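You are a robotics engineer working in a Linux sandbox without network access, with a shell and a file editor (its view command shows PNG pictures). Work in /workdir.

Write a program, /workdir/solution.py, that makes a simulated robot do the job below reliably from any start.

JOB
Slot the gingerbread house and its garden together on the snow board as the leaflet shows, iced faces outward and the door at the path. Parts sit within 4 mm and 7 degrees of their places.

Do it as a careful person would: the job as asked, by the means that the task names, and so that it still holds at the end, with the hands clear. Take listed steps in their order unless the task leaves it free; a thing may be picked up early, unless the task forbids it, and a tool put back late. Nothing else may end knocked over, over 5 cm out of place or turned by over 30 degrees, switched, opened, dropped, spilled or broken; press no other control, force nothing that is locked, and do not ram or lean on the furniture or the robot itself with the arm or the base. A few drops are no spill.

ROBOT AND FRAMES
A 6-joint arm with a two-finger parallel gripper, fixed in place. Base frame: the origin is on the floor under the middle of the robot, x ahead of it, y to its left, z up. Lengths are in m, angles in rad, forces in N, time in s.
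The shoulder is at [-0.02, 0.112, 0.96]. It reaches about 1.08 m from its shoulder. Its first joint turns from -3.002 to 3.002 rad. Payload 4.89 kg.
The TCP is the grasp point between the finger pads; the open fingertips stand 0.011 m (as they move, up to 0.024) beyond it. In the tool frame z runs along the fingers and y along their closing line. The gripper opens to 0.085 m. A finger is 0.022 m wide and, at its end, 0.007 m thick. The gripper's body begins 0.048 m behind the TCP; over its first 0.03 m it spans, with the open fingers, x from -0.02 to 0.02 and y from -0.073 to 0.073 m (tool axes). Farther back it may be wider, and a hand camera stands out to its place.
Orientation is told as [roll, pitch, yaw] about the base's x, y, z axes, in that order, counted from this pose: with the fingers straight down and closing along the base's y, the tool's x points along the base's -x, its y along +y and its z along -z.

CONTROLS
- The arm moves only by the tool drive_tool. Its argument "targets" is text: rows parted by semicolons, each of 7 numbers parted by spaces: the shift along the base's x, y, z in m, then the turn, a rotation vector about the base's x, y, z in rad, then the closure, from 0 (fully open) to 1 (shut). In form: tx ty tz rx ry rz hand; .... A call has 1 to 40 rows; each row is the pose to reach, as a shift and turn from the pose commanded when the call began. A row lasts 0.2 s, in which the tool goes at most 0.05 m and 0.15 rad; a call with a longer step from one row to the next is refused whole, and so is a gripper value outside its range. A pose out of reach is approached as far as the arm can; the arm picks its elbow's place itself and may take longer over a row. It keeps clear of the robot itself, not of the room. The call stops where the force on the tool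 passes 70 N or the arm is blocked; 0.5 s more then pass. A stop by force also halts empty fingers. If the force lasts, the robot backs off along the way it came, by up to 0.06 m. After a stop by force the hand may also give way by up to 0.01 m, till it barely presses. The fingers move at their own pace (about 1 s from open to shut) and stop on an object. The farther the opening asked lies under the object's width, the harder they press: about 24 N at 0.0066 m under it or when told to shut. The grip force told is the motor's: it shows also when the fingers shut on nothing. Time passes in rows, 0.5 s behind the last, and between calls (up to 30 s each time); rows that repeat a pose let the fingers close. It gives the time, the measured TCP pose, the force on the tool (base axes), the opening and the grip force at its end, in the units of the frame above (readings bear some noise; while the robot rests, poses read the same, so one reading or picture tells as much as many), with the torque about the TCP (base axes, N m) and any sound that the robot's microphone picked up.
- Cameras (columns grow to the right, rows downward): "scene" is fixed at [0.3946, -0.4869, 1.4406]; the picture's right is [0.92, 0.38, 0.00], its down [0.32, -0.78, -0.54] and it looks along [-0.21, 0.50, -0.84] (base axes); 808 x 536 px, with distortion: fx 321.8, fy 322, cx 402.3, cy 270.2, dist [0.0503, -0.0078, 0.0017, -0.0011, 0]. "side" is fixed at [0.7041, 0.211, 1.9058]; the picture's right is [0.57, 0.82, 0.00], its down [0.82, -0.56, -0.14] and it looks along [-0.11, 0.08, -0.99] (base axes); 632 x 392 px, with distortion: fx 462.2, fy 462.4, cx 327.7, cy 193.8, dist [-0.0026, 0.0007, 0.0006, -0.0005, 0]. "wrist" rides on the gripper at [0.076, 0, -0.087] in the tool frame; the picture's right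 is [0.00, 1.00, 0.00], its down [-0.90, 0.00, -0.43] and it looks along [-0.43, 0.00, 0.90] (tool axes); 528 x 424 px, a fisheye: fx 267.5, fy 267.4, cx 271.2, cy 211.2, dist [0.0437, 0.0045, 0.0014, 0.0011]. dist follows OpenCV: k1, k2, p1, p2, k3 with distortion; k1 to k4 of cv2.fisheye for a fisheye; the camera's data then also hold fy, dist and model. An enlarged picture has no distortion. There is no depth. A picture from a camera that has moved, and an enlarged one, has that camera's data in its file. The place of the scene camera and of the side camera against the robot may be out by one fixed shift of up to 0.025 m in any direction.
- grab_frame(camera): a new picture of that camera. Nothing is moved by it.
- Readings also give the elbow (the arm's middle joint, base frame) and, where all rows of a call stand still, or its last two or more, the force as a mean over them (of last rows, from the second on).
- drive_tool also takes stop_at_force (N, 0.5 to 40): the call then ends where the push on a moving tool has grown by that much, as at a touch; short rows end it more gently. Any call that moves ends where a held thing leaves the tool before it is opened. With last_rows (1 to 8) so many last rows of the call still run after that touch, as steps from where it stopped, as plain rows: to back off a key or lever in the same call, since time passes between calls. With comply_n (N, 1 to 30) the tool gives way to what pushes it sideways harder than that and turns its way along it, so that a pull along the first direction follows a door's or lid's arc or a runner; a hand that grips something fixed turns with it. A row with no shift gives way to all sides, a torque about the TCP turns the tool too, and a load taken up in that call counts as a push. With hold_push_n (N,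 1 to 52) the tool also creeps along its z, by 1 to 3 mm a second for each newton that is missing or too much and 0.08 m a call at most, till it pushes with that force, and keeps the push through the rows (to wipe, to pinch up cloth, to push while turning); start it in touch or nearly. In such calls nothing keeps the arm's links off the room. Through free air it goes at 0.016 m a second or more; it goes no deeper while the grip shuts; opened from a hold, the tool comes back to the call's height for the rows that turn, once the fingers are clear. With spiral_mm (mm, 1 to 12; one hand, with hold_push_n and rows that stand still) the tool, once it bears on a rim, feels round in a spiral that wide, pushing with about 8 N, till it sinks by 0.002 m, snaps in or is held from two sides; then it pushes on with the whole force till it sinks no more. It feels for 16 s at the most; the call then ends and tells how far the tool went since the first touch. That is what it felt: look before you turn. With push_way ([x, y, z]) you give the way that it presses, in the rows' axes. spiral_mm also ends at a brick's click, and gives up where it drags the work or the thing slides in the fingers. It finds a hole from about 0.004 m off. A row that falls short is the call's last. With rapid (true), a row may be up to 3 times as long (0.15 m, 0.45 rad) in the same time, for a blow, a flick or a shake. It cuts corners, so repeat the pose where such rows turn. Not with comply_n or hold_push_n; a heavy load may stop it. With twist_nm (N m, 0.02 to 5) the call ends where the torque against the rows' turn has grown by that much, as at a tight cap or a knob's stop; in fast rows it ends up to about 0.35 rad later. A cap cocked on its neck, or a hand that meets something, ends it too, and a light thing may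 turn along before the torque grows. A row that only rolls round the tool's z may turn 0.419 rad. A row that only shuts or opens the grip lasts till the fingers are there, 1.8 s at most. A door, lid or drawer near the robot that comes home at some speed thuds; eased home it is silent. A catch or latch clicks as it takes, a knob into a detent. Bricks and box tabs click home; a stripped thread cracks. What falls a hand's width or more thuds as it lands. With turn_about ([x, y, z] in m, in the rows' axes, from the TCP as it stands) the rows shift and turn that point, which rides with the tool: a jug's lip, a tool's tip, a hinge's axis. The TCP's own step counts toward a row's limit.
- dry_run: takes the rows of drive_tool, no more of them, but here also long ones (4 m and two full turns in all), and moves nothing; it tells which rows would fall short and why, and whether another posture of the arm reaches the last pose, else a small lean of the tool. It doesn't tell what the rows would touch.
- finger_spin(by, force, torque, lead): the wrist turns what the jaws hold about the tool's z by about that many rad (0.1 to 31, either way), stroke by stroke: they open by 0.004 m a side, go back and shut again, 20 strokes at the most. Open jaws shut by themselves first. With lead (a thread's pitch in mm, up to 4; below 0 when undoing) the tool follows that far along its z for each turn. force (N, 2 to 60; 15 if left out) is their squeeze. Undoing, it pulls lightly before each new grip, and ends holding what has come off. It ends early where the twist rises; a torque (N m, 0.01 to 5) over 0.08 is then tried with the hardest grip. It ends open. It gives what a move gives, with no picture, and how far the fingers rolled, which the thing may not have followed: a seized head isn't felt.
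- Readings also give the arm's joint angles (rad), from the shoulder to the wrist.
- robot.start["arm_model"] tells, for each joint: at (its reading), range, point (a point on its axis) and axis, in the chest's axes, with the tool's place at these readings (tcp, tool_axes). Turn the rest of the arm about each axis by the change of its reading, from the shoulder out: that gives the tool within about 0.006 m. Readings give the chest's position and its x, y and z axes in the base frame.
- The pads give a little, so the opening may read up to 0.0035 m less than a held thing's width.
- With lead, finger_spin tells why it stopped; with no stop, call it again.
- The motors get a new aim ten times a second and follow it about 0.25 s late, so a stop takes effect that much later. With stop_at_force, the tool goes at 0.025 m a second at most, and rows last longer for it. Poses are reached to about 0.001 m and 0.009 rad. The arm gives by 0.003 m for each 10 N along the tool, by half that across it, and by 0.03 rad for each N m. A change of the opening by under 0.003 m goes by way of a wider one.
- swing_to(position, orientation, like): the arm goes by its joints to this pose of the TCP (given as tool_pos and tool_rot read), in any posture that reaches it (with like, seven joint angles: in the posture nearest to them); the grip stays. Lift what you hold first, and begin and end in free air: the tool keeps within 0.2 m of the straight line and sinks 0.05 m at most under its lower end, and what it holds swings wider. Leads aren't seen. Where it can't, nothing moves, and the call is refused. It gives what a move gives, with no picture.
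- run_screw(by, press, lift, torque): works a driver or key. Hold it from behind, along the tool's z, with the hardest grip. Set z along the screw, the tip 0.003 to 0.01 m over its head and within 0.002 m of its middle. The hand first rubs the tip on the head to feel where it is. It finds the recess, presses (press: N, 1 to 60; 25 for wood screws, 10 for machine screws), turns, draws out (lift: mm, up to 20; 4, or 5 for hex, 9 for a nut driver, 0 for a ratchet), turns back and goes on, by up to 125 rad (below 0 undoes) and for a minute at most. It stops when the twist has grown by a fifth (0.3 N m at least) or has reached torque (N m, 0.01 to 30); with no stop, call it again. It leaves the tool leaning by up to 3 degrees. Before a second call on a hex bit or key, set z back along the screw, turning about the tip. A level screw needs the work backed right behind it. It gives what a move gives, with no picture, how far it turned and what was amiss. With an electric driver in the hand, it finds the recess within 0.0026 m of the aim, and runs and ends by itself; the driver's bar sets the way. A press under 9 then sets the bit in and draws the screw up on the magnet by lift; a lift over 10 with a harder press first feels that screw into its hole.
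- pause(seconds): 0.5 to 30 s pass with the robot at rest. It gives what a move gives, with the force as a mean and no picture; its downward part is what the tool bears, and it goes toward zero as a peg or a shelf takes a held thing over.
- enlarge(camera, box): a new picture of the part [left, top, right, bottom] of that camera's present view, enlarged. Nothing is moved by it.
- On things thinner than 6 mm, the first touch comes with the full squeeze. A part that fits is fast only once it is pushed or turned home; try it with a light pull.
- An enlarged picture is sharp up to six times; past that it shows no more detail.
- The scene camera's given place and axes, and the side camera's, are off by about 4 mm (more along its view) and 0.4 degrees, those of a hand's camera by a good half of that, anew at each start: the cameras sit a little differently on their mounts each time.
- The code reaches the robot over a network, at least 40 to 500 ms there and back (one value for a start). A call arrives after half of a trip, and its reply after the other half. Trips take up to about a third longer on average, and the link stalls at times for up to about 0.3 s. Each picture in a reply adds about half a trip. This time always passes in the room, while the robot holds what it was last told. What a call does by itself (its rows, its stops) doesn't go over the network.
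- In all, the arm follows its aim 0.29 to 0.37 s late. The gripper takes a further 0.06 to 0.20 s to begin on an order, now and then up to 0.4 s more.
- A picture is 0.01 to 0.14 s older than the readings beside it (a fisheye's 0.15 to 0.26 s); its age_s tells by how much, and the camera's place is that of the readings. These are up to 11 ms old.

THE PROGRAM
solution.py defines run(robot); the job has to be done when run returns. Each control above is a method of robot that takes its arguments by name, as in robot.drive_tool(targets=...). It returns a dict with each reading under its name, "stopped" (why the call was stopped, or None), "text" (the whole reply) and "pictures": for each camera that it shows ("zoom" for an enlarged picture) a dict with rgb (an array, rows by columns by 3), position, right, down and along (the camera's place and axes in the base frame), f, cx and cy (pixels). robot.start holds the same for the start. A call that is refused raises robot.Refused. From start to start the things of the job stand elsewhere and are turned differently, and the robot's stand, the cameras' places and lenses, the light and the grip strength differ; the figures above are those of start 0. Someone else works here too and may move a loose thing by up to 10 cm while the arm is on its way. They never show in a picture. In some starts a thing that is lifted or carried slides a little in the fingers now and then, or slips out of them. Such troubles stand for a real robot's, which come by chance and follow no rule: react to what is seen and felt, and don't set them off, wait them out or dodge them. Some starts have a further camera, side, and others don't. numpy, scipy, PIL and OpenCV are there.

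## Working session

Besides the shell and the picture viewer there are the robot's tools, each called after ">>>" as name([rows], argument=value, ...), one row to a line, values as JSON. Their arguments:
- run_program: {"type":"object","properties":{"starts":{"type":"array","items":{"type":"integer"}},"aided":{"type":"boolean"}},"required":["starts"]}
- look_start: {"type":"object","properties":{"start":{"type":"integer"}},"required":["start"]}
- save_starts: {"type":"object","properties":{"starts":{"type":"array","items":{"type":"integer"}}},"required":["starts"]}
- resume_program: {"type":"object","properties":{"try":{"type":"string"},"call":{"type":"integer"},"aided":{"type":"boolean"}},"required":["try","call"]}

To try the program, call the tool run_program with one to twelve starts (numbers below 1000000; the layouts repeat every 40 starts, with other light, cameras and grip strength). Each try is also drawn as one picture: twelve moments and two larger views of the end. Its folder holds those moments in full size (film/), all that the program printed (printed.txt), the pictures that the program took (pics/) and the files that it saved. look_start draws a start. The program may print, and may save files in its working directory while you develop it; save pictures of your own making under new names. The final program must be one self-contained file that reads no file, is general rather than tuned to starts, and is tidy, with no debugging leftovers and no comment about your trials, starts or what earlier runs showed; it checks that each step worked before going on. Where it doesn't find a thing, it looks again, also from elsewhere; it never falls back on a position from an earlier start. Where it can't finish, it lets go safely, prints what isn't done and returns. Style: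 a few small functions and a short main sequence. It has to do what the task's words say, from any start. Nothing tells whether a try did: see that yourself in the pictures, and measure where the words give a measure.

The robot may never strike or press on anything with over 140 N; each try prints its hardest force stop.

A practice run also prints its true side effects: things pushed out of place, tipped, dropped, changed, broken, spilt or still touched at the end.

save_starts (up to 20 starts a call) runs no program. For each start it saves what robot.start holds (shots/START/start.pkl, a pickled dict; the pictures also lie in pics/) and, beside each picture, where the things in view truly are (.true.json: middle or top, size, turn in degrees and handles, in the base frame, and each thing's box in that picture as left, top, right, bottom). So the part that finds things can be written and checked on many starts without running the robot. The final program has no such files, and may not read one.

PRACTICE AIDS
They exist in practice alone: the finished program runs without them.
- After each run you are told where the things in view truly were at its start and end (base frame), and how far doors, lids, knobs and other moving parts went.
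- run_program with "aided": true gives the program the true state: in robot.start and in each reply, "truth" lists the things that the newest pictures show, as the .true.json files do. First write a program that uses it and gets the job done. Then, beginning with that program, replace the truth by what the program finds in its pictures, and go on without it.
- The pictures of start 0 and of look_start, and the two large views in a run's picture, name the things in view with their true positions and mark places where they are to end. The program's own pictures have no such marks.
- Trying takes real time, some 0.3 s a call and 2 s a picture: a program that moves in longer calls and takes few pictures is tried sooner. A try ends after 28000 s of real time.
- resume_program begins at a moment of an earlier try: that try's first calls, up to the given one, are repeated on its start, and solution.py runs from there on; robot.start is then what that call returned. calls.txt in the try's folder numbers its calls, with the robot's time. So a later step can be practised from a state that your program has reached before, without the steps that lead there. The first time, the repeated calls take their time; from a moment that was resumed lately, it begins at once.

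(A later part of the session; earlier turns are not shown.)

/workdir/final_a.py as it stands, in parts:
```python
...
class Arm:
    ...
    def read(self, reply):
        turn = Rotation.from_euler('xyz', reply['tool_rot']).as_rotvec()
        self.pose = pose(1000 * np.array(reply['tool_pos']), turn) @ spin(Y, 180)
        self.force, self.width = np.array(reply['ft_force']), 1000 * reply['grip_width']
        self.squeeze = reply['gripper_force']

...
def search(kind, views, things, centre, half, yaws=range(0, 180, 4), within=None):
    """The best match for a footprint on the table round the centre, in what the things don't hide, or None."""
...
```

```bash
cd /workdir && cat src/a_core.py src/c_arm.py src/e_vision.py
```

```text
"""Builds the gingerbread house and its garden in the order of the leaflet.

Lengths are in mm and poses are 4 x 4 matrices. Things are found by fitting the edges of their
shapes to pictures of the hand camera, which is first calibrated on the snow board.
"""
from collections import namedtuple
from contextlib import suppress
from functools import cache
from itertools import chain, islice, product

import cv2
import numpy as np
from scipy.linalg import block_diag
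from scipy.ndimage import gaussian_filter, gaussian_filter1d
from scipy.spatial.transform import Rotation

X, Y, Z = np.eye(3)
deg = np.radians
inv = np.linalg.inv
norm = np.linalg.norm


class Trouble(Exception):
    """A step could not be done."""


# ---------------------------------------------------------------- poses

def pose(position=(0, 0, 0), turn=(0, 0, 0)):
    matrix = np.eye(4)
    matrix[:3, :3] = cv2.Rodrigues(np.array(turn, float))[0]
    matrix[:3, 3] = position
    return matrix


def frame(position, x_axis, z_axis):
    matrix = pose(position)
    z_axis = unit(z_axis)
    y_axis = unit(np.cross(z_axis, x_axis))
    matrix[:3, :3] = np.column_stack([np.cross(y_axis, z_axis), y_axis, z_axis])
    return matrix


def shift(x=0.0, y=0.0, z=0.0):
    return pose((x, y, z))


def spin(axis, degrees):
    return pose(turn=np.asarray(axis) * deg(degrees))


def unit(vector):
    return np.asarray(vector, float) / (norm(vector, axis=-1, keepdims=True) + 1e-12)


def apply(matrix, points):
    return np.asarray(points, float) @ matrix[:3, :3].T + matrix[:3, 3]


def spot(matrix):
    return matrix[:3, 3]


def turn_of(matrix):
    return Rotation.from_matrix(matrix[:3, :3]).as_rotvec()


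def heading(vector):
    return np.degrees(np.arctan2(vector[1], vector[0]))


def angle_of(cosine):
    return np.degrees(np.arccos(np.clip(cosine, -1, 1)))


def apart(a, b):
    """Distance and angle in degrees between two poses."""
    return norm(spot(a) - spot(b)), np.degrees(norm(turn_of(inv(a) @ b)))


def grid(*axes):
    return np.array(list(product(*axes)), float)


# ---------------------------------------------------------------- the arm

UPPER_ARM, FOREARM, SIDE_STEP, WRIST_LINK, HAND_LENGTH = 425, 392, 134, 100, 242
NEAREST, ROLL_LIMIT, BEND_LIMIT = 250, 171, 269
FINGERTIP, PADS = 24, shift(z=13)
Posture = namedtuple('Posture', 'span roll slack beads')


def fingertip(opening):
    """How far the fingers' ends stand beyond the TCP."""
    return FINGERTIP - 13 * (max(opening - 10, 0) / 75) ** 2


@cache
def gripper_beads(opening):
    """Balls (x, y, z, radius) that make up fingers, linkage, body and camera in the tool frame."""
    inner, tip = opening / 2, fingertip(opening)
    side = np.vstack([
        grid((-7, 0, 7), [inner + 4], tip - np.arange(4, 38, 6.5), [4]),
        grid((-3, 3), [inner + 8], tip - np.arange(14, 38, 7), [6]),
        grid((-7, 7), [inner + 12], [tip - 46], [12]), grid((-6, 6), [inner + 22], [tip - 54], [13]),
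        grid((-6, 6), [0.7 * inner + 30], [tip - 68], [15]), grid((-5, 5), [0.3 * inner + 46], [-68], [16]),
        grid((-5, 5), (12, 32), [-68], [17])])
    body = np.vstack([grid([0], [0], np.arange(-100, -190, -25), [39]), grid([-43], (-12, 12), (-95, -108), [17]),
                      grid((52, 80), (-10, 10), [-99], [18])])
    return np.vstack([side, side * (1, -1, 1, 1), body])


FINGER_SWEEP = np.vstack([gripper_beads(opening) for opening in (19, 52, 85)])


def carried(matrix, beads):
    return np.column_stack([apply(matrix, beads[:, :3]), beads[:, 3]])


class Arm:
    """The robot's calls in terms of poses, and the geometry of its joints."""

    def __init__(self, robot):
        self.robot = robot
        self.shoulder = 1000 * np.add(robot.start['chest position'], robot.start['arm_model']['point'][0])
        self.read(robot.start)
        self.aim, self.opening, self.camera, self.camera_readings = self.pose, self.width, None, []

    def read(self, reply):
        turn = Rotation.from_euler('xyz', reply['tool_rot']).as_rotvec()
        self.pose = pose(1000 * np.array(reply['tool_pos']), turn) @ spin(Y, 180)
        self.force, self.width = np.array(reply['ft_force']), 1000 * reply['grip_width']
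        self.squeeze = reply['gripper_force']

    def read_camera(self, told):
        """Refines where the hand camera sits in the tool frame, from one more of its told places."""
        self.camera_readings.append(inv(self.pose) @ told)
        mean = np.mean(self.camera_readings, 0)
        self.camera = frame(spot(mean), mean[:3, 0], mean[:3, 2])

    def posture(self, tool):
        """How far the arm is stretched, the last joint's angle, the room to their limits, and the wrist's links."""
        along = tool[:3, 2]
        wrist = spot(tool) - HAND_LENGTH * along
        x, y, _ = wrist - self.shoulder
        swing = np.arctan2(y, x) - np.arcsin(min(SIDE_STEP / np.hypot(x, y), 1))
        side = np.array([-np.sin(swing), np.cos(swing), 0])
        ahead = unit(np.cross(along, side))
        knuckle = wrist - WRIST_LINK * ahead
        reach, outward = knuckle - SIDE_STEP * side - self.shoulder, np.cross(side, Z)
        span = norm(reach)
        bend = (heading((reach[2], reach @ outward)) + heading((ahead @ outward, ahead[2]))
                + angle_of((span ** 2 + FOREARM ** 2 - UPPER_ARM ** 2) / (2 * span * FOREARM)))
        roll = heading((-ahead @ tool[:3, 0], np.cross(tool[:3, 0], ahead) @ along))
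        slack = min(UPPER_ARM + FOREARM - span, span - NEAREST, 2 * (ROLL_LIMIT - abs(roll)),
                    3 * (BEND_LIMIT - bend), 300 * (0.95 - along @ side), 300 * (0.82 + along @ side))
        links = [wrist, knuckle, knuckle - 65 * side, knuckle - SIDE_STEP * side]
        return Posture(span, roll, slack, np.column_stack([links, np.full(4, 58)]))

    def beads(self, tool):
        """Balls that make up the whole arm at that pose."""
        wrist = self.posture(tool).beads
        side, reach = unit(wrist[1, :3] - wrist[3, :3]), wrist[3, :3] - self.shoulder
        ahead = (UPPER_ARM ** 2 - FOREARM ** 2 + reach @ reach) / (2 * norm(reach))
        rise = np.sqrt(max(UPPER_ARM ** 2 - ahead ** 2, 0))
        elbow = self.shoulder + ahead * unit(reach) + rise * unit(np.cross(reach, side))
        links = np.vstack([np.linspace(self.shoulder, elbow, 9) + SIDE_STEP * side,
                           np.linspace(elbow, wrist[3, :3], 9)])
        return np.vstack([carried(tool, gripper_beads(self.width)), wrist, np.column_stack([links, np.full(18, 58)])])

    def rolled(self, position, along, roll):
        """The pose with the fingers pointing that way and the last joint at that angle."""
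        tool = frame(position, (0.6, 0.8, 0.1), along)
        return tool @ spin(Z, roll - self.posture(tool).roll)

    def glide(self, a, b, step=45, turn_step=7):
        """Poses on a straight way from a to b that keeps the last joint within its range."""
        rolls = self.posture(a).roll, self.posture(b).roll
        count = int(max(1, np.ceil(apart(a, b)[0] / step), np.ceil(apart(a, b)[1] / turn_step)))
        while True:
            blends = zip(np.linspace(a, b, count + 1)[1:], np.linspace(*rolls, count + 1)[1:])
            poses = [self.rolled(spot(blend), blend[:3, 2], roll) for blend, roll in blends]
            if max(apart(p, q)[1] for p, q in zip([a] + poses, poses)) <= turn_step + 0.1 or count > 300:
                return poses
            count += 1 + count // 10

    def drive(self, poses, **options):
        """Goes through the poses, one row each; tells whether it got through without a stop."""
        while poses:
            turns = [turn_of(target @ inv(self.aim)) for target in poses[:40]]
            count = next((i for i, turn in enumerate(turns) if norm(turn) > 2), len(turns))
            closure = np.clip(1 - self.opening / 85, 0, 1)
            rows = [' '.join('%.5f' % value for value in (*(spot(target) - spot(self.aim)) / 1000, *turn, closure))
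                    for target, turn in zip(poses[:count], turns)]
            reply = self.robot.drive_tool(targets='; '.join(rows), **options)
            self.read(reply)
            self.aim, poses = poses[count - 1], poses[count:]
            if reply['stopped'] or np.greater(apart(self.pose, self.aim), (15, 5)).any():
                self.aim = self.pose
                return False
        return True

    def move(self, *targets, step=45, **options):
        poses = [self.aim]
        for target in targets:
            poses += self.glide(poses[-1], target, step) + [target] * 2
        return self.drive(poses[1:-1], **options)

    def settle(self, target, point=(0, 0, 0), within=0.6):
        """Nudges the tool till the point, given in the tool frame, is where the target pose has it."""
        for _ in range(4):
            miss = apply(target, point) - apply(self.pose, point)
            twist = turn_of(target @ inv(self.pose))
            twist[abs(twist) < 0.006] = 0
            if norm(miss) < within and not twist.any():
                break
            pivot = pose(apply(target, point))
            self.aim = pivot @ pose(-0.8 * miss, -0.7 * twist) @ inv(pivot) @ target
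            self.move(target)

    def open_to(self, opening):
        self.opening = opening
        self.drive([self.aim] * 2)


# ---------------------------------------------------------------- seeing

TABLE_TINT = np.exp([-0.2, 0, 0.13])
VIEW_ERROR, POINT_WEIGHT = {'wrist': 0.1, 'scene': 0.5}, 0.1
Edges = namedtuple('Edges', 'points pixels normals found due scale view')
Match = namedtuple('Match', 'share hits')


def ramp(values, start, end):
    return np.clip((values - start) / (end - start), 0, 1)


def sample(image, pixels):
    flat = np.float32(pixels).reshape(-1, 2)
    padded = np.pad(flat, ((0, 256 - len(flat) % 256), (0, 0))).reshape(-1, 256, 2)
    values = cv2.remap(image, padded, None, cv2.INTER_LINEAR, borderMode=cv2.BORDER_REPLICATE)
    return values.reshape(-1, *image.shape[2:])[:len(flat)].reshape(*pixels.shape[:-1], *image.shape[2:])


class Eye:
    """A camera, with its error of place and its colour cast."""

    def __init__(self, arm, name):
        self.arm, self.name, self.mount, self.balance = arm, name, np.eye(4), np.ones(3)
        self.whole = View(self, arm.robot.start['pictures'][name])

    def look(self, point=None, radius=None):
        """A new view: the whole picture, or enlarged round the point."""
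        if point is None:
            return View(self, self.arm.robot.grab_frame(camera=self.name)['pictures'][self.name])
        camera = (self.arm.pose @ self.arm.camera if self.name == 'wrist' else self.whole.told) @ self.mount
        size = np.array(self.whole.rgb.shape[1::-1])
        half = np.clip(self.whole.picture['f'] * np.arctan2(radius, norm(point - spot(camera))), 45, 190)
        centre = np.clip(self.whole.project(point, camera), half, size - half)
        window = [int(value) for value in (*(centre - half), *(centre + half))]
        return View(self, self.arm.robot.enlarge(camera=self.name, box=window)['pictures']['zoom'])

    def adapt(self, view, points):
        """Takes the colour cast from the blue of the table among these points."""
        colours = sample(view.rgb, view.project(points))[view.colour_at('table', points) > 0.3]
        if len(colours) > 20:
            self.balance = self.balance * TABLE_TINT / np.median(colours / colours[:, 1:2], 0)


class View:
    """One picture, with what each pixel's colour says about the stuff that it shows."""

    def __init__(self, eye, picture):
        self.eye, self.picture, self.tones = eye, picture, {}
        self.told = frame(1000 * np.array(picture['position']), picture['right'], picture['along'])
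        self.tool = eye.arm.pose
        if eye.name == 'wrist':
            eye.arm.read_camera(self.told)
            self.tool = self.told @ inv(eye.arm.camera)
        self.rgb = cv2.GaussianBlur(np.float32(picture['rgb'] * eye.balance), (0, 0), 0.5)
        self.free = self.arm_mask(eye.arm.beads(self.tool))

    def camera(self):
        return self.told @ self.eye.mount

    def project(self, points, camera=None):
        local, lens = apply(inv(self.camera() if camera is None else camera), points), self.picture
        radial, centre = norm(local[..., :2], axis=-1) + 1e-9, np.array([lens['cx'], lens['cy']])
        spread = radial / np.maximum(local[..., 2], 1e-3)
        if lens.get('model') == 'fisheye':
            angle, centre = np.arctan2(radial, local[..., 2]), centre - 0.5
            spread = angle * np.polyval([*lens['dist'][::-1], 1], angle ** 2)
        elif lens.get('model'):
            spread = spread * np.polyval([*lens['dist'][1::-1], 1], np.minimum(spread, 2) ** 2)
        return local[..., :2] * (spread / radial)[..., None] * (lens['f'], lens.get('fy', lens['f'])) + centre

    def tone(self, colour):
        """For each pixel, from 0 to 1, how well it goes with that colour."""
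        if colour not in self.tones:
            red, green, blue = np.moveaxis(self.rgb + 3, 2, 0)
            warmth, cold, bright = np.log(red / green), np.log(blue / green), np.percentile(red, 97)
            neutral = ramp(warmth, -0.15, -0.07) * ramp(warmth, 0.2, 0.12) * ramp(cold, -0.24, -0.14)
            self.tones[colour] = np.float32({
                'snow': lambda: np.minimum(red, blue) / bright,
                'table': lambda: ramp(warmth, -0.07, -0.14) * ramp(cold, 0.02, 0.07) * ramp(blue / bright, 0.25, 0.35),
                'wood': lambda: ramp(warmth - cold, 0.15, 0.4),
                'biscuit': lambda: ramp(warmth, 0.27, 0.42) + ramp(warmth, -0.1, -0.25) * ramp(cold, -0.1, -0.25),
                'icing': lambda: 1 - self.tone('biscuit'),
                'red': lambda: ramp(warmth + cold, 0.12, 0.6),
                'yellow': lambda: ramp(warmth + cold, -0.35, -0.6),
                'white': lambda: neutral * ramp(red / bright, 0.3, 0.7),
                'paper': lambda: ramp(warmth, -0.13, -0.03),
                'red stripes': lambda: self.tone('red'),
                'striped': lambda: np.maximum(self.tone('red'), self.tone('white')),
            }[colour]())
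        return self.tones[colour]

    def arm_mask(self, beads):
        """1 for the pixels that show the room, 0 for those of the robot and the rim of the picture."""
        mask = np.float32(cv2.erode(np.uint8(self.rgb.sum(2) > 6), np.ones((9, 9)), borderValue=0))
        in_front = apply(inv(self.camera()), beads[:, :3])[:, 2] > beads[:, 3]
        for *centre, radius in beads[in_front & ((beads[:, 3] < 17.5) | (self.eye.name != 'wrist'))]:
            rim = self.project(Ball(None, centre, radius + 0.7).contour(spot(self.camera()), radius / 2)[0])
            cv2.fillConvexPoly(mask, np.int32(np.clip(rim, -9000, 9000)), 0)
        return mask

    def shows(self, points, things=()):
        """Which points are in the picture and hidden neither by the hand nor by these things."""
        shown = sample(self.free, self.project(points)) > 0.9
        for thing in things:
            shown[shown] = ~thing.hides(points[shown], spot(self.camera()))
        return shown

    def colour_at(self, colour, points, things=()):
        """The tone at the points; NaN where they aren't in sight."""
        flat = points.reshape(-1, 3)
        tone = np.where(self.shows(flat, things), sample(self.tone(colour), self.project(flat)), np.nan)
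        return tone.reshape(points.shape[:-1])

    def laid_out(self, colour, points, things):
        """The tone on a level grid of points; NaN where the hand or one of the things is in the way."""
        eye, origin, grain = spot(self.camera()), points[0, 0], points[0, 1, 0] - points[0, 0, 0]
        covered = np.zeros(points.shape[:2], np.uint8)
        for corners in (apply(thing.pose, solid.corners) for thing in things for solid in thing.solids):
            if corners[:, 2].max() > origin[2] - 3:
                stretch = (eye[2] - origin[2]) / np.clip(eye[2] - corners[:, 2:], 20, eye[2] - origin[2])
                shadow = np.int32(np.round((eye + (corners - eye) * stretch - origin)[:, :2] / grain))
                cv2.fillConvexPoly(covered, cv2.convexHull(shadow), 1)
        return np.where(covered, np.nan, self.colour_at(colour, points))

    def outline(self, group, things):
        """The contours of the group, as far as they are in the picture."""
        for thing in group:
            for colour, points, outward in thing.outline(spot(self.camera()), [*group, *things]):
                shown = self.shows(points + 0.5 * outward)
                if shown.any():
                    yield colour, points[shown], outward[shown]

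    def edges(self, colour, points, outward, reach):
        """Looks across the contour, as far as reach, for where the colour ends."""
        pixels = self.project(points)
        normals = self.project(points + outward) - pixels
        scale, normals = norm(normals, axis=1), unit(normals)
        span = int(2 * max(reach * np.median(scale), 1.5))
        steps = np.arange(-span - 10, span + 11) / 2
        lines = pixels[:, None] + steps[:, None] * normals[:, None]
        fall = -6 * gaussian_filter1d(sample(self.tone(colour), lines), 2.2, axis=1, order=1)
        best = 10 + np.argmax((fall * np.exp(-(steps / (0.7 * span)) ** 2))[:, 10:-10], 1)
        rows, around = np.arange(len(points))[:, None], best[:, None] + np.arange(-7, 8)
        colours = sample(self.rgb, lines)
        change = unit(colours[rows, around[:, -2:]].mean(1) - colours[rows, around[:, :2]].mean(1))
        slope = np.sum(gaussian_filter1d(colours, 1.3, axis=1, order=1)[rows, around] * change[:, None], 2)
        peak = np.maximum(slope - 0.55 * slope[:, 3:-3].max(1, keepdims=True), 0) + 1e-9
        offset = np.sum(peak * steps[around], 1) / peak.sum(1)
        found = fall[rows[:, 0], best] > (0.1 if colour == 'snow' else 0.25)
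        due = len(points) / (2 if colour == 'red stripes' else 1)
        return Edges(points, pixels + offset[:, None] * normals, normals, found, due, np.maximum(scale, 1.5), self)


def shared_errors(edges, views):
    """Likely errors that many edge points have in common: a swollen contour, and a view that is off as a whole."""
    swollen = block_diag(*[np.full((e.found.sum(), 1), 0.3) for e in edges])
    off = [np.vstack([e.normals[e.found] * (e.view is view) * VIEW_ERROR[view.eye.name] for e in edges])
           for view in views]
    return np.hstack([swollen, *off])


def solve(misses, shared, scale, loose, start):
    """Robust least squares for small changes, each as likely as its entry in loose says; gives what is left too."""
    values, steps, extra = start.copy(), np.diag(loose)[loose > 0], np.zeros(shared.shape[1])
    left = misses(values)
    slopes = np.column_stack([(misses(values + 1e-3 * step) - left) / 1e-3 for step in steps] + [shared])
    for _ in range(8):
        weighted = slopes.T * POINT_WEIGHT / (scale ** 2 + left ** 2)
        change = np.linalg.solve(weighted @ slopes + np.eye(len(weighted)),
                                 weighted @ left + np.append(values[loose > 0] / loose[loose > 0], extra))
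        values, extra = values - change[:len(steps)] @ steps, extra - change[len(steps):]
        left = misses(values) + shared @ extra
    return values, left


def fit(group, views, things, loose, about=None, reaches=(3, 1.5, 1, 0.7), mount_loose=(0,) * 6, start=(0,) * 6):
    """Moves the group as one till its contours meet the edges in the views.

    loose gives the likely error, and start a first guess, along and about (in degrees) the axes of the frame 'about'.
    Tells what share of the contour, and how many of its points, are then met.
    """
    about = group[0].pose if about is None else about
    eye, loose = views[0].eye, np.array([*loose, *mount_loose], float)
    homes, mount, total = [thing.pose for thing in group], eye.mount, np.pad(np.array(start, float), (0, 6))

    def placed(values):
        return about @ pose(values[:3], deg(values[3:6])) @ inv(about), mount @ pose(values[6:9], deg(values[9:]))

    def misses(values):
        motion, lens = placed(values)
        motion, lens = motion @ inv(placed(total)[0]), inv(eye.mount) @ lens
        return np.concatenate([
            (np.sum((e.view.project(apply(motion, e.points), e.view.camera() @ lens) - e.pixels) * e.normals, 1)
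             / e.scale)[e.found] for e in edges])

    def adopt(values):
        motion, eye.mount = placed(values)
        for thing, home in zip(group, homes):
            thing.pose = motion @ home

    adopt(total)
    for reach in reaches:
        edges = [view.edges(*contour, reach) for view in views for contour in view.outline(group, things)]
        if sum(e.found.sum() for e in edges) < 12:
            return Match(0, 0)
        total, left = solve(misses, shared_errors(edges, views), 0.3 * reach, loose, total)
        adopt(total)
    hits = np.sum(abs(left) < 0.4)
    return Match(hits / (10 + sum(e.due for e in edges)), hits)


def best_change(score, ranges, rounds, count, seed=0):
    """The pose within the ranges (shifts, and turns in degrees) that scores best among ever narrower samples."""
    kept, chance = np.zeros((1, 6)), np.random.default_rng(seed)
    for width in 0.5 ** np.arange(rounds):
        changes = np.vstack([kept, np.resize(kept, (count, 6)) + width * chance.uniform(-1, 1, (count, 6)) * ranges])
        poses = np.tile(np.eye(4), (len(changes), 1, 1))
        poses[:, :3, :3], poses[:, :3, 3] = Rotation.from_rotvec(deg(changes[:, 3:])).as_matrix(), changes[:, :3]
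        scores = np.concatenate([score(part) for part in np.array_split(poses, count // 500)])
        order = np.argsort(-scores, kind='stable')
        kept = changes[order[:count // 100]]
    return poses[order[0]]


def moved(poses, points):
    """The points as each of the poses has them."""
    return points @ poses[:, :3, :3].transpose(0, 2, 1) + poses[:, None, :3, 3]


def realign(group, views, things, about, ranges, blur):
    """The change, within the ranges along and about the axes of 'about', by which the contours stand out best."""
    contours = []
    for view in views:
        for colour, points, outward in view.outline(group, things):
            points, outward = points[::2], outward[::2]
            scale = np.median(norm(view.project(points + outward) - view.project(points), axis=1))
            contours.append((view, cv2.GaussianBlur(view.tone(colour), (0, 0), blur * scale),
                             np.vstack([points - 0.9 * blur * outward, points + 1.8 * blur * outward])))

    def contrast(changes):
        scores = np.zeros(len(changes))
        for view, tone, sides in contours:
            pixels = view.project(moved(about @ changes @ inv(about), sides)).reshape(len(changes), 2, -1, 2)
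            scores -= np.sum(np.diff(sample(tone, pixels), axis=1)[:, 0] * sample(view.free, pixels).min(1), 1)
        return scores

    best = best_change(contrast, ranges, 3, 1500)
    return [*spot(best), *np.degrees(turn_of(best))]


def follow(group, views, things, about, loose, searches, blur=1.2):
    """Fits the group where it is believed to be, or where a search within given ranges meets clearly more of it.

    Tells how much of the contour is then met.
    """
    homes, others = [thing.pose for thing in group], [thing for thing in things if thing not in group]
    match = fit(group, views, others, loose, about)
    for ranges in searches:
        rivals = [Thing(thing.kind, home) for thing, home in zip(group, homes)]
        rival = fit(rivals, views, others, np.maximum(loose, np.divide(ranges, 3)), about, (2.5 * blur, 3, 1.5, 1, 0.7),
                    start=realign(rivals, views, others, about, ranges, blur))
        if rival.hits > 1.03 * match.hits + 5 and rival.share > match.share + 0.02:
            match = rival
            for thing, better in zip(group, rivals):
                thing.pose = better.pose
    return match


def in_sight(thing, eye, things, beads):
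    """Points and outward directions of the thing's contour that the eye would see past the balls."""
    _, points, outward = zip(*thing.outline(eye, things))
    points, outward = np.vstack(points), np.vstack(outward)
    centres, radii = beads[:, :3] - eye, beads[:, 3]
    depth = unit(points - eye) @ centres.T
    hidden = ((norm(centres, axis=1) ** 2 - depth ** 2 < radii ** 2) & (depth > 2.2 * radii)
              & (depth < norm(points - eye, axis=1)[:, None])).any(1)
    return points[~hidden], outward[~hidden]


def doubt(thing, contours, about, loose):
    """The largest error to expect of a point of the thing, once fitted to what hand and fixed camera see."""
    def levers(points, ways):
        return np.hstack([ways, deg(np.cross(points, ways))])

    slopes = np.vstack([levers(apply(inv(about), points), outward @ about[:3, :3]) for points, outward in contours])
    offsets = block_diag(*[2 * error * outward for (_, outward), error in zip(contours, VIEW_ERROR.values())])
    slopes = np.hstack([slopes * loose, offsets])
    covariance = inv(np.eye(slopes.shape[1]) + 0.5 * slopes.T @ slopes)[:6, :6]
    body = apply(inv(about) @ thing.pose, thing.beads()[:, :3])
    errors = np.vstack([levers(body, np.tile(axis, (len(body), 1))) for axis in (X, Y, Z)]) * loose
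    return np.sqrt(np.max(np.sum(errors @ covariance * errors, 1)))

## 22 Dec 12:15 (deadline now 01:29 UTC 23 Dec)
slides/touches/slide (push or drag with look-ahead), iced_as_believed (top-hat) also in inspect; source tidied. Backup src_034.
Unaided dev builds: 033 7/8 (111 gable reversed, fixed), 035 8/8. Used starts: 0-17,49,54,55,57-87,96,111-113.
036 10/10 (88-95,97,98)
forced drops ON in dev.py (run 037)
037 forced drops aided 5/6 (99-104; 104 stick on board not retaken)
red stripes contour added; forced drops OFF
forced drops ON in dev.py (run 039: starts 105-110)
```

```bash
cd /workdir && python - <<'E'
import glob,re,numpy as np
rows=[]
for f in sorted(glob.glob('runs/*/trace.txt')):
    if int(f.split('/')[1][:3])<21: continue
    L=open(f).read().split('\n')
    for i,l in enumerate(L):
        m=re.search(r'sits (\w+) \[(.*?)\] \[(.*?)\] belief-true \[(.*?)\] tilt (\S+)',l)
        if not m: continue
        nxt=' '.join(L[i+1:i+4])
        if 'DONE lollipop' in nxt or 'straighten' in nxt:
            r=np.array(m[3].split(),float); p=np.array(m[2].split(),float)
            if abs(r[2])<0.05: rows.append((f.split('/')[1],m[1],round(np.hypot(*r[:2]),1),m[5],p,m[4]))
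for r in rows: print(*r)
E
```

```text
021_start1 True 0.7 1 [-0.39 -0.35  1.07] -0.   0.2  1.5
021_start10 False 4.5 5 [1.74 2.74 0.57] 0.1 0.2 0.8
021_start10 False 4.4 5 [1.62 2.74 0.69] 0.1 0.2 0.9
021_start10 True 3.5 3 [-1.31 -2.17  0.55] 0.8 0.1 0.8
021_start10 False 7.0 7 [ 4.26 -2.44  0.48] 0.3 0.1 0.8
021_start10 False 6.7 7 [ 3.85 -2.83 -0.01]  0.4 -0.2  0.3
021_start10 True 2.4 2 [-1.26  1.11  1.41] 0.6 0.7 0.6
021_start10 False 6.2 6 [ 1.41 -4.12  1.13]  0.2 -0.1  1.4
021_start10 False 6.2 6 [ 1.12 -4.23  0.79]  0.1 -0.2  1.1
021_start10 True 3.6 3 [0.08 2.58 0.53]  0.1 -0.   0.7
021_start10 True 1.9 2 [-0.96  0.98  0.68]  0.4  0.6 -0.1
021_start9 True 2.1 2 [-1.47 -0.03  0.45] -0.7  0.5  0. 
023_start0 True 1.7 1 [ 1.06 -0.56  0.34] -0.3  0.4 -0. 
023_start0 True 3.6 4 [-2.54  0.25  0.28]  0.3 -0.1  0.9
023_start0 True 1.6 1 [ 0.97 -0.65  0.44] -0.4  0.3  0.1
023_start0 True 4.7 4 [-3.34  0.53  0.4 ] 0.2 0.6 1.1
023_start14 False 5.5 5 [ 3.92 -0.36  0.08] 0.1 0.5 1. 
023_start14 False 5.4 5 [ 3.8  -0.28  0.27] 0.1 0.6 1.2
023_start14 True 3.5 3 [-2.48 -0.12  0.3 ] -0.2  0.5  1.2
023_start16 True 4.0 3 [ 0.02 -2.85  0.38] -0.1 -0.4  0.4
023_start16 False 5.0 6 [-0.52  3.55  0.43]  0.6 -0.5  0.5
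023_start16 False 5.1 6 [-0.56  3.65  0.56]  0.6 -0.5  0.6
023_start16 True 3.0 3 [ 1.52 -1.56  0.54]  0.4 -0.3  0.6
023_start16 True 3.6 4 [ 0.29 -2.53  0.47] -0.1 -0.5  0.5
023_start16 True 3.3 3 [ 1.9  -1.44  0.59] -0.1 -0.4  0.6
023_start8 True 0.7 1 [ 0.52 -0.11  0.42]  0.3  0.2 -0.5
023_start8 True 1.7 2 [1.03 0.67 0.29] -0.4  0.9 -0.6
023_start8 False 5.1 5 [ 3.5  -0.79  0.73] 0.2 0.3 0.9
023_start8 True 4.7 5 [ 3.22 -0.68  0.73] 0.2 0.5 0.9
023_start8 True 2.2 2 [0.73 1.41 0.28] -0.3 -0.1 -0.6
024_start49 True 1.8 2 [1.12 0.6  0.47]  0.7 -0.4  0.1
024_start49 True 1.1 1 [-0.7   0.36  0.26] 0.1 0.1 0.8
024_start49 True 2.3 2 [1.38 0.94 0.38]  0.7 -0.3 -0. 
024_start49 True 0.8 0 [ 0.17 -0.54  0.46] -0.  -0.5  1. 
024_start54 True 0.4 0 [ 0.11 -0.29  0.55] 0.7 0.  0.9
024_start54 True 1.0 0 [-0.66  0.34  0.29] -0.   0.1  0.7
024_start54 True 0.6 0 [0.4  0.16 0.77] 0.1 0.2 1.2
024_start54 True 0.9 0 [-0.58 -0.3   1.05] -0.1 -0.2  1.4
024_start57 True 2.0 2 [1.39 0.22 0.66] -0.1 -0.4 -0.1
024_start57 False 4.1 4 [-2.94  0.05  0.46] 0.6 0.5 0.7
024_start57 False 4.2 4 [-2.99 -0.18  0.74] 0.5 0.4 1. 
024_start57 True 3.2 3 [ 2.25 -0.47  0.55]  0.3 -0.5  0.8
024_start57 True 2.2 2 [1.46 0.46 1.06] -0.  -0.7  0.3
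024_start57 True 3.3 3 [ 2.28 -0.54  0.51] 0.4 0.3 0.8
024_start74 False 4.5 5 [-0.55 -3.13  1.6 ] -0.6  0.2  1.6
024_start74 False 4.5 5 [-0.14 -3.18  1.36] -0.5  0.4  1.3
024_start74 True 3.1 2 [0.24 2.16 1.53] -0.2 -0.7  0.5
024_start74 True 0.8 0 [-0.44 -0.29  1.52]  0.5 -0.5  1.4
024_start74 True 3.0 3 [0.6  2.05 1.41]  0.4 -0.8  1.3
024_start74 True 0.6 0 [ 0.   -0.39  1.42]  0.3 -0.6  1.3
025_start55 False 4.3 4 [ 3.07 -0.4   0.43] 0.4 0.5 0.8
025_start55 False 4.4 4 [ 3.1  -0.46  0.56] 0.4 0.5 0.9
025_start55 True 3.1 2 [-2.19 -0.26  0.4 ]  0.3  0.6 -0.2
025_start55 True 3.6 4 [2.32 1.16 0.5 ] 0.3 0.1 0.9
025_start55 True 2.8 3 [-1.97  0.12  0.5 ] 0.3 0.4 0.8
025_start55 True 3.3 4 [2.09 1.15 0.25] 0.5 0.1 0.6
025_start62 False 4.4 5 [2.48 1.93 0.63] 0.7 0.2 0.8
025_start62 False 4.6 5 [2.57 1.96 0.91] 0.7 0.2 1.1
025_start62 True 2.1 2 [-0.98 -1.17  0.51]  0.2  0.7 -0.3
025_start62 True 0.4 1 [0.2  0.23 0.64]  0.1  0.1 -0.2
025_start62 True 1.8 2 [-0.38 -1.23  0.55] -0.   0.5 -0.3
025_start62 True 0.3 0 [-0.12 -0.21  0.74]  0.4 -0.1  0.9
025_start65 False 4.6 4 [ 3.22 -0.42  0.89] -0.1  0.7  1.2
025_start65 False 4.4 4 [ 3.1  -0.5   0.38] -0.1  0.7  0.6
025_start65 False 5.4 6 [-2.52  2.9   0.34] -0.2  0.8  0.6
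025_start65 False 5.2 6 [-2.58  2.67  0.52] -0.4  0.9  0.8
025_start65 True 2.5 2 [ 1.38 -1.14  0.94] -0.4  0.7  0.2
025_start65 False 5.2 5 [-1.01 -3.53  0.28] 0.2 0.9 0.6
025_start65 False 5.2 5 [-1.23 -3.5   0.38] 0.2 0.8 0.7
025_start65 True 3.9 4 [0.59 2.71 0.83] 0.5 1.  1.1
025_start65 True 1.6 2 [ 0.89 -0.72  1.2 ] -0.3  0.7  0.4
025_start65 True 4.6 4 [1.04 3.09 1.31]  0.3 -0.2  1.6
025_start67 True 2.1 2 [ 0.01 -1.5   0.69]  0.7  0.2 -0.4
025_start67 False 5.1 6 [ 3.35 -1.43  0.29] 1.3 0.2 0.2
025_start67 False 4.9 6 [ 3.2  -1.34  0.38] 1.2 0.3 0.3
025_start67 True 1.0 0 [-0.7  -0.14  0.67]  0.7 -0.1  0.5
025_start67 True 1.2 2 [ 0.15 -0.84  0.53]  0.4  0.4 -0.6
025_start67 True 0.3 0 [-0.21  0.05  0.51]  0.5 -0.1  0.4
025_start77 False 4.1 5 [2.9  0.37 0.48] 0.5 0.2 0.5
025_start77 True 3.9 5 [2.79 0.34 0.55] 0.5 0.1 0.6
025_start77 True 0.2 0 [0.09 0.14 0.43] 0.2 0.6 0.5
025_start77 False 5.3 5 [3.75 0.36 0.23] 0.4 0.1 0.3
025_start77 False 5.3 5 [3.8  0.21 0.47] 0.4 0.1 0.6
025_start77 True 2.8 3 [-1.79  0.9   0.49] 0.6 0.6 0.5
025_start77 True 0.5 0 [-0.09  0.35  0.69] 0.3 0.2 0.7
027_start58 True 3.9 4 [-0.05  2.79  0.73] -0.3  0.3  0.9
027_start58 True 0.5 1 [-0.37  0.06  0.66] -0.1  0.1  0.8
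027_start58 True 4.3 4 [0.46 3.05 0.48] 0.4 0.2 0.7
027_start58 True 0.2 0 [-0.05  0.12  0.53]  0.  -0.   0.7
027_start59 True 0.8 0 [0.55 0.   0.72] -0.  -0.4  0.9
027_start59 True 1.2 1 [-0.51 -0.73  0.4 ] -0.5  0.4 -0.5
027_start59 True 3.2 3 [ 1.81 -1.32  1.01] -0.5 -0.5  1.2
027_start59 True 0.4 0 [-0.22 -0.2   0.53] -0.4 -0.6  0.7
027_start60 True 4.0 4 [-0.58  2.74  0.43] -0.4  0.3  0.6
027_start60 False 4.1 4 [-2.82  0.69  0.49] 0.6 0.7 0.6
027_start60 False 4.2 4 [-2.96  0.65  0.58] 0.5 0.6 0.7
027_start60 False 4.1 4 [ 2.93 -0.25  0.6 ]  0.6 -0.2  0.8
027_start60 False 4.2 4 [ 2.98 -0.3   0.75]  0.6 -0.2  0.9
027_start60 True 3.4 3 [-2.42  0.26  0.84] -0.1  0.6  1. 
027_start60 True 4.9 5 [-0.83  3.35  1.05] 0.  0.3 1.2
027_start60 True 3.8 3 [-2.64  0.6   1.02] -0.2  0.4  1.2
027_start61 False 4.2 4 [2.93 0.33 1.07]  0.2 -0.1  1.2
027_start61 False 4.2 4 [3.01 0.35 0.45] 0.2 0.  0.5
027_start61 False 4.7 4 [-2.21  2.44  0.83] 0.4 0.5 0.9
027_start61 False 4.7 4 [-2.18  2.58  0.55] 0.3 0.6 0.7
027_start61 True 3.7 4 [ 2.53 -0.66  0.43] -0.3  0.6  0.5
027_start61 True 3.7 4 [2.65 0.4  0.5 ]  0.1 -0.3  0.6
027_start61 True 4.5 4 [ 3.09 -0.66  0.87] -0.1 -0.5  1. 
027_start61 True 4.4 5 [3.07 0.59 0.88]  0.3 -0.3  1. 
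027_start63 True 2.3 2 [ 1.58 -0.36  1.13] 0.4 0.1 0.1
027_start63 False 5.0 5 [-1.44  3.15  1.27] 0.2 0.9 1.3
027_start63 False 5.1 5 [-1.61  3.15  1.14] 0.2 0.8 1.2
027_start63 True 0.7 0 [-0.47  0.1   1.22] 0.3 0.  1.2
027_start63 True 2.7 2 [ 1.92 -0.23  1.14]  0.6 -0.   0.1
027_start63 True 0.2 0 [0.12 0.03 1.41] 0.3 0.1 1.4
027_start64 False 5.6 6 [-0.86 -3.89  0.25] 0.2 0.3 0.4
027_start64 False 5.8 6 [-0.91 -4.    0.75] 0.2 0.2 1. 
027_start64 True 2.4 2 [0.9  1.47 0.7 ]  0.6 -0.  -0.2
027_start64 True 1.3 1 [0.6  0.75 0.73]  0.1 -0.3 -0.2
027_start64 True 2.7 2 [1.11 1.52 1.56]  0.5 -0.2  0.7
027_start64 True 1.5 1 [0.82 0.65 1.28] -0.1 -0.4  0.4
029_start66 False 4.5 4 [-2.35 -2.15  0.63] 0.1 0.1 0.9
029_start66 False 4.8 4 [-2.28 -2.58  0.43]  0.3 -0.   0.7
029_start66 True 2.8 4 [1.55 1.27 0.44] 0.6 0.8 0.7
029_start66 False 4.6 5 [-0.75  3.16  0.33] 0.3 0.3 0.6
029_start66 False 4.6 5 [-0.58  3.19  0.55] 0.4 0.3 0.9
029_start66 True 3.0 3 [ 0.14 -2.11  0.47]  0.1  0.4 -0.3
029_start66 False 5.9 6 [ 4.11 -0.63 -0.13] -0.2 -0.   0.2
029_start66 False 6.3 6 [ 4.16 -1.57  0.07]  0.3 -0.2  0.4
029_start66 True 3.1 2 [-1.97  1.    0.35]  0.4  0.6 -0.4
029_start66 False 6.4 7 [ 4.11 -1.85  0.15] 0.3 0.7 0.5
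029_start66 False 6.3 7 [ 4.14 -1.69  0.29] 0.4 0.7 0.6
029_start66 True 3.9 3 [-2.25  1.6   0.83] 0.5 0.4 1.1
029_start68 True 1.5 2 [ 1.08 -0.15  0.66]  0.1 -0.3 -0.6
029_start68 True 3.4 4 [2.4  0.33 0.52] -0.3 -0.7  0.3
029_start68 True 2.2 2 [ 1.54 -0.15  0.58] -0.1 -0.5 -0.7
029_start68 True 3.9 4 [ 2.78 -0.07  0.93] -0.5 -0.7  0.7
029_start70 True 2.5 3 [1.66 0.55 0.85] 0.1 0.2 1.6
029_start70 False 4.6 4 [ 1.27 -2.98  0.86]  0.3 -0.2  1.7
029_start70 False 4.7 4 [ 1.18 -3.2   0.51]  0.5 -0.2  1.4
029_start70 True 2.4 3 [-1.2   1.26  0.22]  0.  -0.5  1. 
029_start70 True 3.8 3 [2.35 1.26 0.79] 0.3 0.3 1.6
029_start70 True 3.6 3 [-0.89  2.41  0.8 ]  0.3 -0.6  1.6
029_start72 True 0.9 1 [0.48 0.4  0.53] -0.2 -0.5  0. 
029_start72 True 0.5 0 [ 0.35 -0.15  0.41] -0.2  0.4  0.9
029_start72 True 4.3 4 [ 0.96 -2.92  0.71]  0.1 -0.3  1.2
029_start72 True 1.0 0 [0.49 0.53 0.36] -0.3  0.2  0.9
037_start100 False 4.2 4 [-2.73  1.13  1.03] 0.4 0.1 1.2
037_start100 True 4.0 4 [-2.66  1.05  0.76] 0.4 0.  0.9
037_start100 False 4.1 4 [ 2.86 -0.48  0.44]  0.1 -0.4  0.6
037_start100 True 3.9 4 [ 2.73 -0.46  0.55] -0.  -0.5  0.7
037_start100 True 4.6 4 [-3.03  1.18  1.22] 0.3 0.1 1.4
037_start100 True 4.7 5 [ 3.38 -0.26  0.55]  0.1 -0.5  0.8
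037_start101 False 4.8 5 [ 2.02 -2.71  0.84] -0.5 -0.1  1.6
037_start101 False 5.0 5 [ 2.11 -2.92  0.44] -0.4 -0.1  1.3
037_start101 True 4.0 4 [-2.8   0.57  0.71]  0.1 -0.2  1.5
037_start101 True 1.8 2 [0.3  1.28 0.44]  0.1 -0.4  0.2
037_start101 True 4.0 4 [-2.53  1.24  0.27]  0.1 -0.2  1.1
037_start101 True 3.0 3 [0.56 2.01 1.03]  0.2 -0.5  0.8
037_start102 True 0.8 0 [-0.51  0.22  0.68] 0.3 0.3 0.9
037_start102 True 2.8 3 [-1.8 -0.9  0.6]  0.4 -0.1 -0.1
037_start102 True 0.7 0 [0.23 0.41 0.55] -0.1  0.1  0.8
037_start102 True 3.0 3 [-1.89 -0.93  0.97] -0.1 -0.1  1.2
037_start103 True 0.7 1 [-0.27  0.41  0.56] -0.4 -0.4  1.1
037_start103 False 5.9 6 [ 0.08 -4.14  0.92] -0.6  0.1  1.6
037_start103 False 5.9 6 [ 0.08 -4.23  0.32] -0.5  0.   1. 
037_start103 False 4.4 4 [0.01 3.12 0.56] -0.4 -0.1  1.2
037_start103 False 4.4 4 [0.   3.15 0.62] -0.4 -0.1  1.2
037_start103 True 2.9 2 [-0.18 -2.07  0.49] -0.5 -0.2  0.1
037_start103 True 0.6 0 [0.02 0.42 0.59] -0.3 -0.2  1.2
037_start103 True 3.2 3 [-0.32 -2.24  0.31] -0.4 -0.2 -0.1
037_start99 True 0.1 0 [-0.1   0.01  1.13] -0.4 -0.3  1.3
037_start99 True 0.9 0 [-0.64  0.14  0.97] -0.4 -0.6  1.1
037_start99 True 0.4 0 [-0.26  0.13  1.09] -0.4 -0.5  1.3
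037_start99 True 0.8 0 [-0.54  0.15  0.65] -0.4 -0.7  0.8
039_start105 True 2.7 1 [-0.74 -1.76  0.92] -0.6  0.6  0.1
039_start105 False 6.9 7 [0.84 4.82 0.93] 0.  0.5 1.3
039_start105 False 6.2 7 [0.35 4.39 0.29] -0.   0.2  0.6
039_start105 True 3.7 4 [-0.41 -2.58  1.02] 0.4 0.2 1.2
039_start105 True 1.5 1 [-0.5  -0.91  1.19] -0.3  0.5  0.4
039_start105 True 4.2 4 [-0.   -3.02  0.63]  0.5 -0.3  0.9
039_start106 True 0.1 0 [-0.02 -0.1   0.61] 0.5 0.1 0.7
039_start106 False 5.1 5 [-3.36  1.49  0.39]  0.4 -0.7  0.6
039_start106 False 5.2 5 [-3.41  1.51  0.43]  0.4 -0.7  0.6
039_start106 True 2.6 3 [ 1.8  -0.44  0.66]  0.3 -0.   0.8
039_start106 True 0.6 0 [0.05 0.42 0.98] 0.2 0.1 1.1
039_start106 True 3.1 3 [ 2.19 -0.47  0.5 ] 0.1 0.1 0.6
039_start107 True 3.5 4 [2.44 0.2  0.82] -0.1  0.4  1.3
039_start107 False 4.4 5 [-2.78  1.46  0.32]  0.1 -0.6  0.9
039_start107 False 4.6 5 [-2.89  1.56  0.46]  0.  -0.5  1. 
039_start107 True 3.2 3 [ 2.26 -0.47  0.53] -0.1  0.1  1.1
039_start107 True 4.7 5 [3.27 0.66 0.83]  0.2 -0.4  1.4
039_start107 True 3.8 3 [ 2.46 -1.07  0.23] -0.  -0.4  0.8
039_start108 True 0.6 0 [ 0.06 -0.46  0.25] -0.1  0.4  0.7
039_start108 True 1.5 1 [0.88 0.53 0.37] -0.5 -0.1 -0.2
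039_start108 True 0.6 0 [ 0.03 -0.42  0.61] -0.   0.2  1.1
039_start108 True 1.8 2 [0.61 1.13 0.84]  0.2 -0.3  0.3
039_start110 True 1.2 1 [-0.09 -0.86  0.56] -0.3 -0.2  1. 
039_start110 True 0.5 0 [ 0.2  -0.25  0.55] 0.1 0.2 0.9
039_start110 True 0.2 0 [-0.09  0.13  1.06]  0.1 -0.1  1.4
039_start110 True 0.6 0 [-0.04  0.46  0.56] -0.2 -0.1  0.9
```

```bash
cd /workdir && python - <<'E'
import glob,re,collections
n=0;C=collections.Counter()
for f in sorted(glob.glob('runs/*/trace.txt')):
    if int(f.split('/')[1][:3])<17: continue
    T=open(f).read(); L=T.split('\n')
    if 'survey' not in T: continue
    n+=1; forced=0; out=[]
    for i,l in enumerate(L):
        if 'FORCED DROP' in l: forced=1
        m=re.search(r'lost found (.*?) \[(.*?)\] yaw \S+ z-axis \[(.*?)\]',l)
        if m:
            prev=[x for x in L[max(0,i-14):i] if 'check_place' in x or 'close_on' in x or 'lost found' in x or 'slide' in x]
            why='forced' if forced else 'moved' if prev and 'check_place False' in prev[-1] else 'real' if prev and 'close_on True' in prev[-1] else 'other'
            z=float(m[3].split()[2]); forced=0
            if why in('real','forced'): C[(why,m[1], 'down' if m[1]=='roof' and z<-.3 else 'side' if m[1]=='roof' and z<.6 else '')]+=1
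            if why=='real' or (m[1]=='roof' and why=='forced'): out.append('%s %s %s z%.2f'%(why,m[1],m[2],z))
    if out: print(f.split('/')[1],out)
print(n); [print(k,v) for k,v in sorted(C.items())]
E
```

```text
019_start11 ['real roof 675.4 174.7 835.3 z0.70', 'real fence 549.7 375.9 778.9 z-0.00']
020_start8 ['real wall 620.7 416.1 793.2 z-0.00']
021_start10 ['forced roof 674.1 318.1 836.5 z0.70']
021_start4 ['forced roof 738.4 797.8 743.8 z1.00']
023_start14 ['real wall 618.4 272.3 760.1 z-1.00', 'real door gable 573.3 312.7 795.9 z0.75', 'real pointed fir 491.4  53.7 785.6 z0.00']
023_start15 ['real forked fir 719.2 118.5 762.5 z0.92', 'real forked fir 727.8 117.4 760.  z-1.00', 'real forked fir 754.9  91.2 751.7 z0.94']
023_start8 ['real wall 641.9 194.4 759.7 z1.00', 'real wall 618.1 225.3 759.4 z1.00', 'real roof 704.1 826.4 743.2 z1.00', 'real roof  596.7 -132.7  743.2 z1.00', 'real fence 447.1 334.8 762.7 z0.00']
024_start49 ['real lollipop 551.1 217.2 765.8 z0.19', 'real fence 548.5 -11.9 779.  z-0.00']
024_start54 ['real door gable 628.9 543.7 801.7 z-0.00']
024_start55 ['real wall 797.5 495.5 779.3 z0.72']
024_start57 ['real stick  590.1 -262.6  755.3 z0.00']
024_start74 ['real lollipop 641.6 532.8 749.8 z0.15']
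025_start55 ['real door gable 692.1 259.1 795.7 z0.74']
025_start67 ['real roof 827.7 714.8 743.3 z1.00']
027_start61 ['forced roof 864.8 602.4 743.4 z1.00', 'real forked fir 708.  538.1 758.9 z-1.00', 'real forked fir 524.1 359.2 743.5 z-1.00']
027_start64 ['real forked fir 730.2 201.8 760.1 z1.00', 'real forked fir 723.9 192.7 760.1 z1.00', 'real forked fir 737.4 193.9 760.4 z-1.00', 'real forked fir 678.2 245.8 760.2 z1.00']
029_start66 ['forced roof 480.5 691.9 743.6 z1.00']
029_start68 ['forced roof 660.4 665.6 759.2 z0.98']
029_start72 ['real pointed fir 522.3 218.4 743.3 z-1.00']
033_start111 ['real door gable 794.2 442.2 801.4 z-0.00', 'real pointed fir 749.7 -42.3 785.4 z-0.00']
033_start113 ['real roof  806.  -324.9  743.8 z1.00', 'real fence 582.3 130.3 763.1 z0.00']
033_start75 ['real pointed fir 750.4  -9.  785.3 z0.00', 'real lollipop 598.6 205.1 749.6 z0.16']
033_start78 ['real wall 678.6 323.9 793.4 z-0.00']
035_start83 ['real roof 773.9 208.6 835.4 z0.71', 'real lollipop 570.2 513.7 749.4 z0.16']
036_start90 ['real door gable 647.8 544.5 801.4 z-0.00']
036_start93 ['real forked fir 694.5 518.8 783.9 z-0.00', 'real lollipop 576.5 363.2 749.7 z0.16']
036_start97 ['real lollipop 584.6 151.2 749.9 z0.16']
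036_start98 ['real lollipop 931.1 353.4 749.9 z0.16']
037_start100 ['forced roof 621.7 198.5 750.7 z0.99']
037_start101 ['forced roof 630.5 440.7 760.  z1.00']
037_start102 ['forced roof 612.5 -17.2 743.9 z1.00', 'real pointed fir 632.  208.9 780.1 z-0.00']
037_start103 ['real wall 702.5 392.8 782.5 z0.07', 'real window gable 774.5 -65.6 759.8 z-1.00', 'real roof 549.8 136.6 754.5 z0.99']
037_start104 ['forced roof 771.4 403.8 791.4 z0.72']
037_start99 ['forced roof 705.5 660.8 743.3 z1.00']
039_start105 ['forced roof 877.5  86.3 760.  z1.00', 'real pointed fir 802.1  17.4 796.9 z-0.01']
039_start106 ['forced roof 649.1  34.1 760.  z1.00']
039_start107 ['forced roof 513.2 250.  744.4 z1.00', 'real forked fir 556.4 225.7 743.8 z1.00']
039_start108 ['real wall 733.5 267.8 793.5 z0.00', 'forced roof 665.8 552.8 759.5 z1.00', 'real pointed fir 538.  168.6 743.4 z1.00']
039_start109 ['forced roof 769.7 330.1 760.9 z-1.00']
039_start110 ['forced roof 623.  171.  758.1 z0.98']
041_start122 ['real door gable 701.8 412.  812.3 z-0.00']
100
('forced', 'door gable', '') 12
('forced', 'fence', '') 8
('forced', 'forked fir', '') 13
('forced', 'lollipop', '') 12
('forced', 'pointed fir', '') 18
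('forced', 'roof', '') 15
('forced', 'roof', 'down') 1
('forced', 'stick', '') 15
('forced', 'wall', '') 11
('forced', 'window gable', '') 8
('real', 'door gable', '') 6
('real', 'fence', '') 4
('real', 'forked fir', '') 11
('real', 'lollipop', '') 7
('real', 'pointed fir', '') 7
('real', 'roof', '') 7
('real', 'stick', '') 1
('real', 'wall', '') 8
('real', 'window gable', '') 1
```

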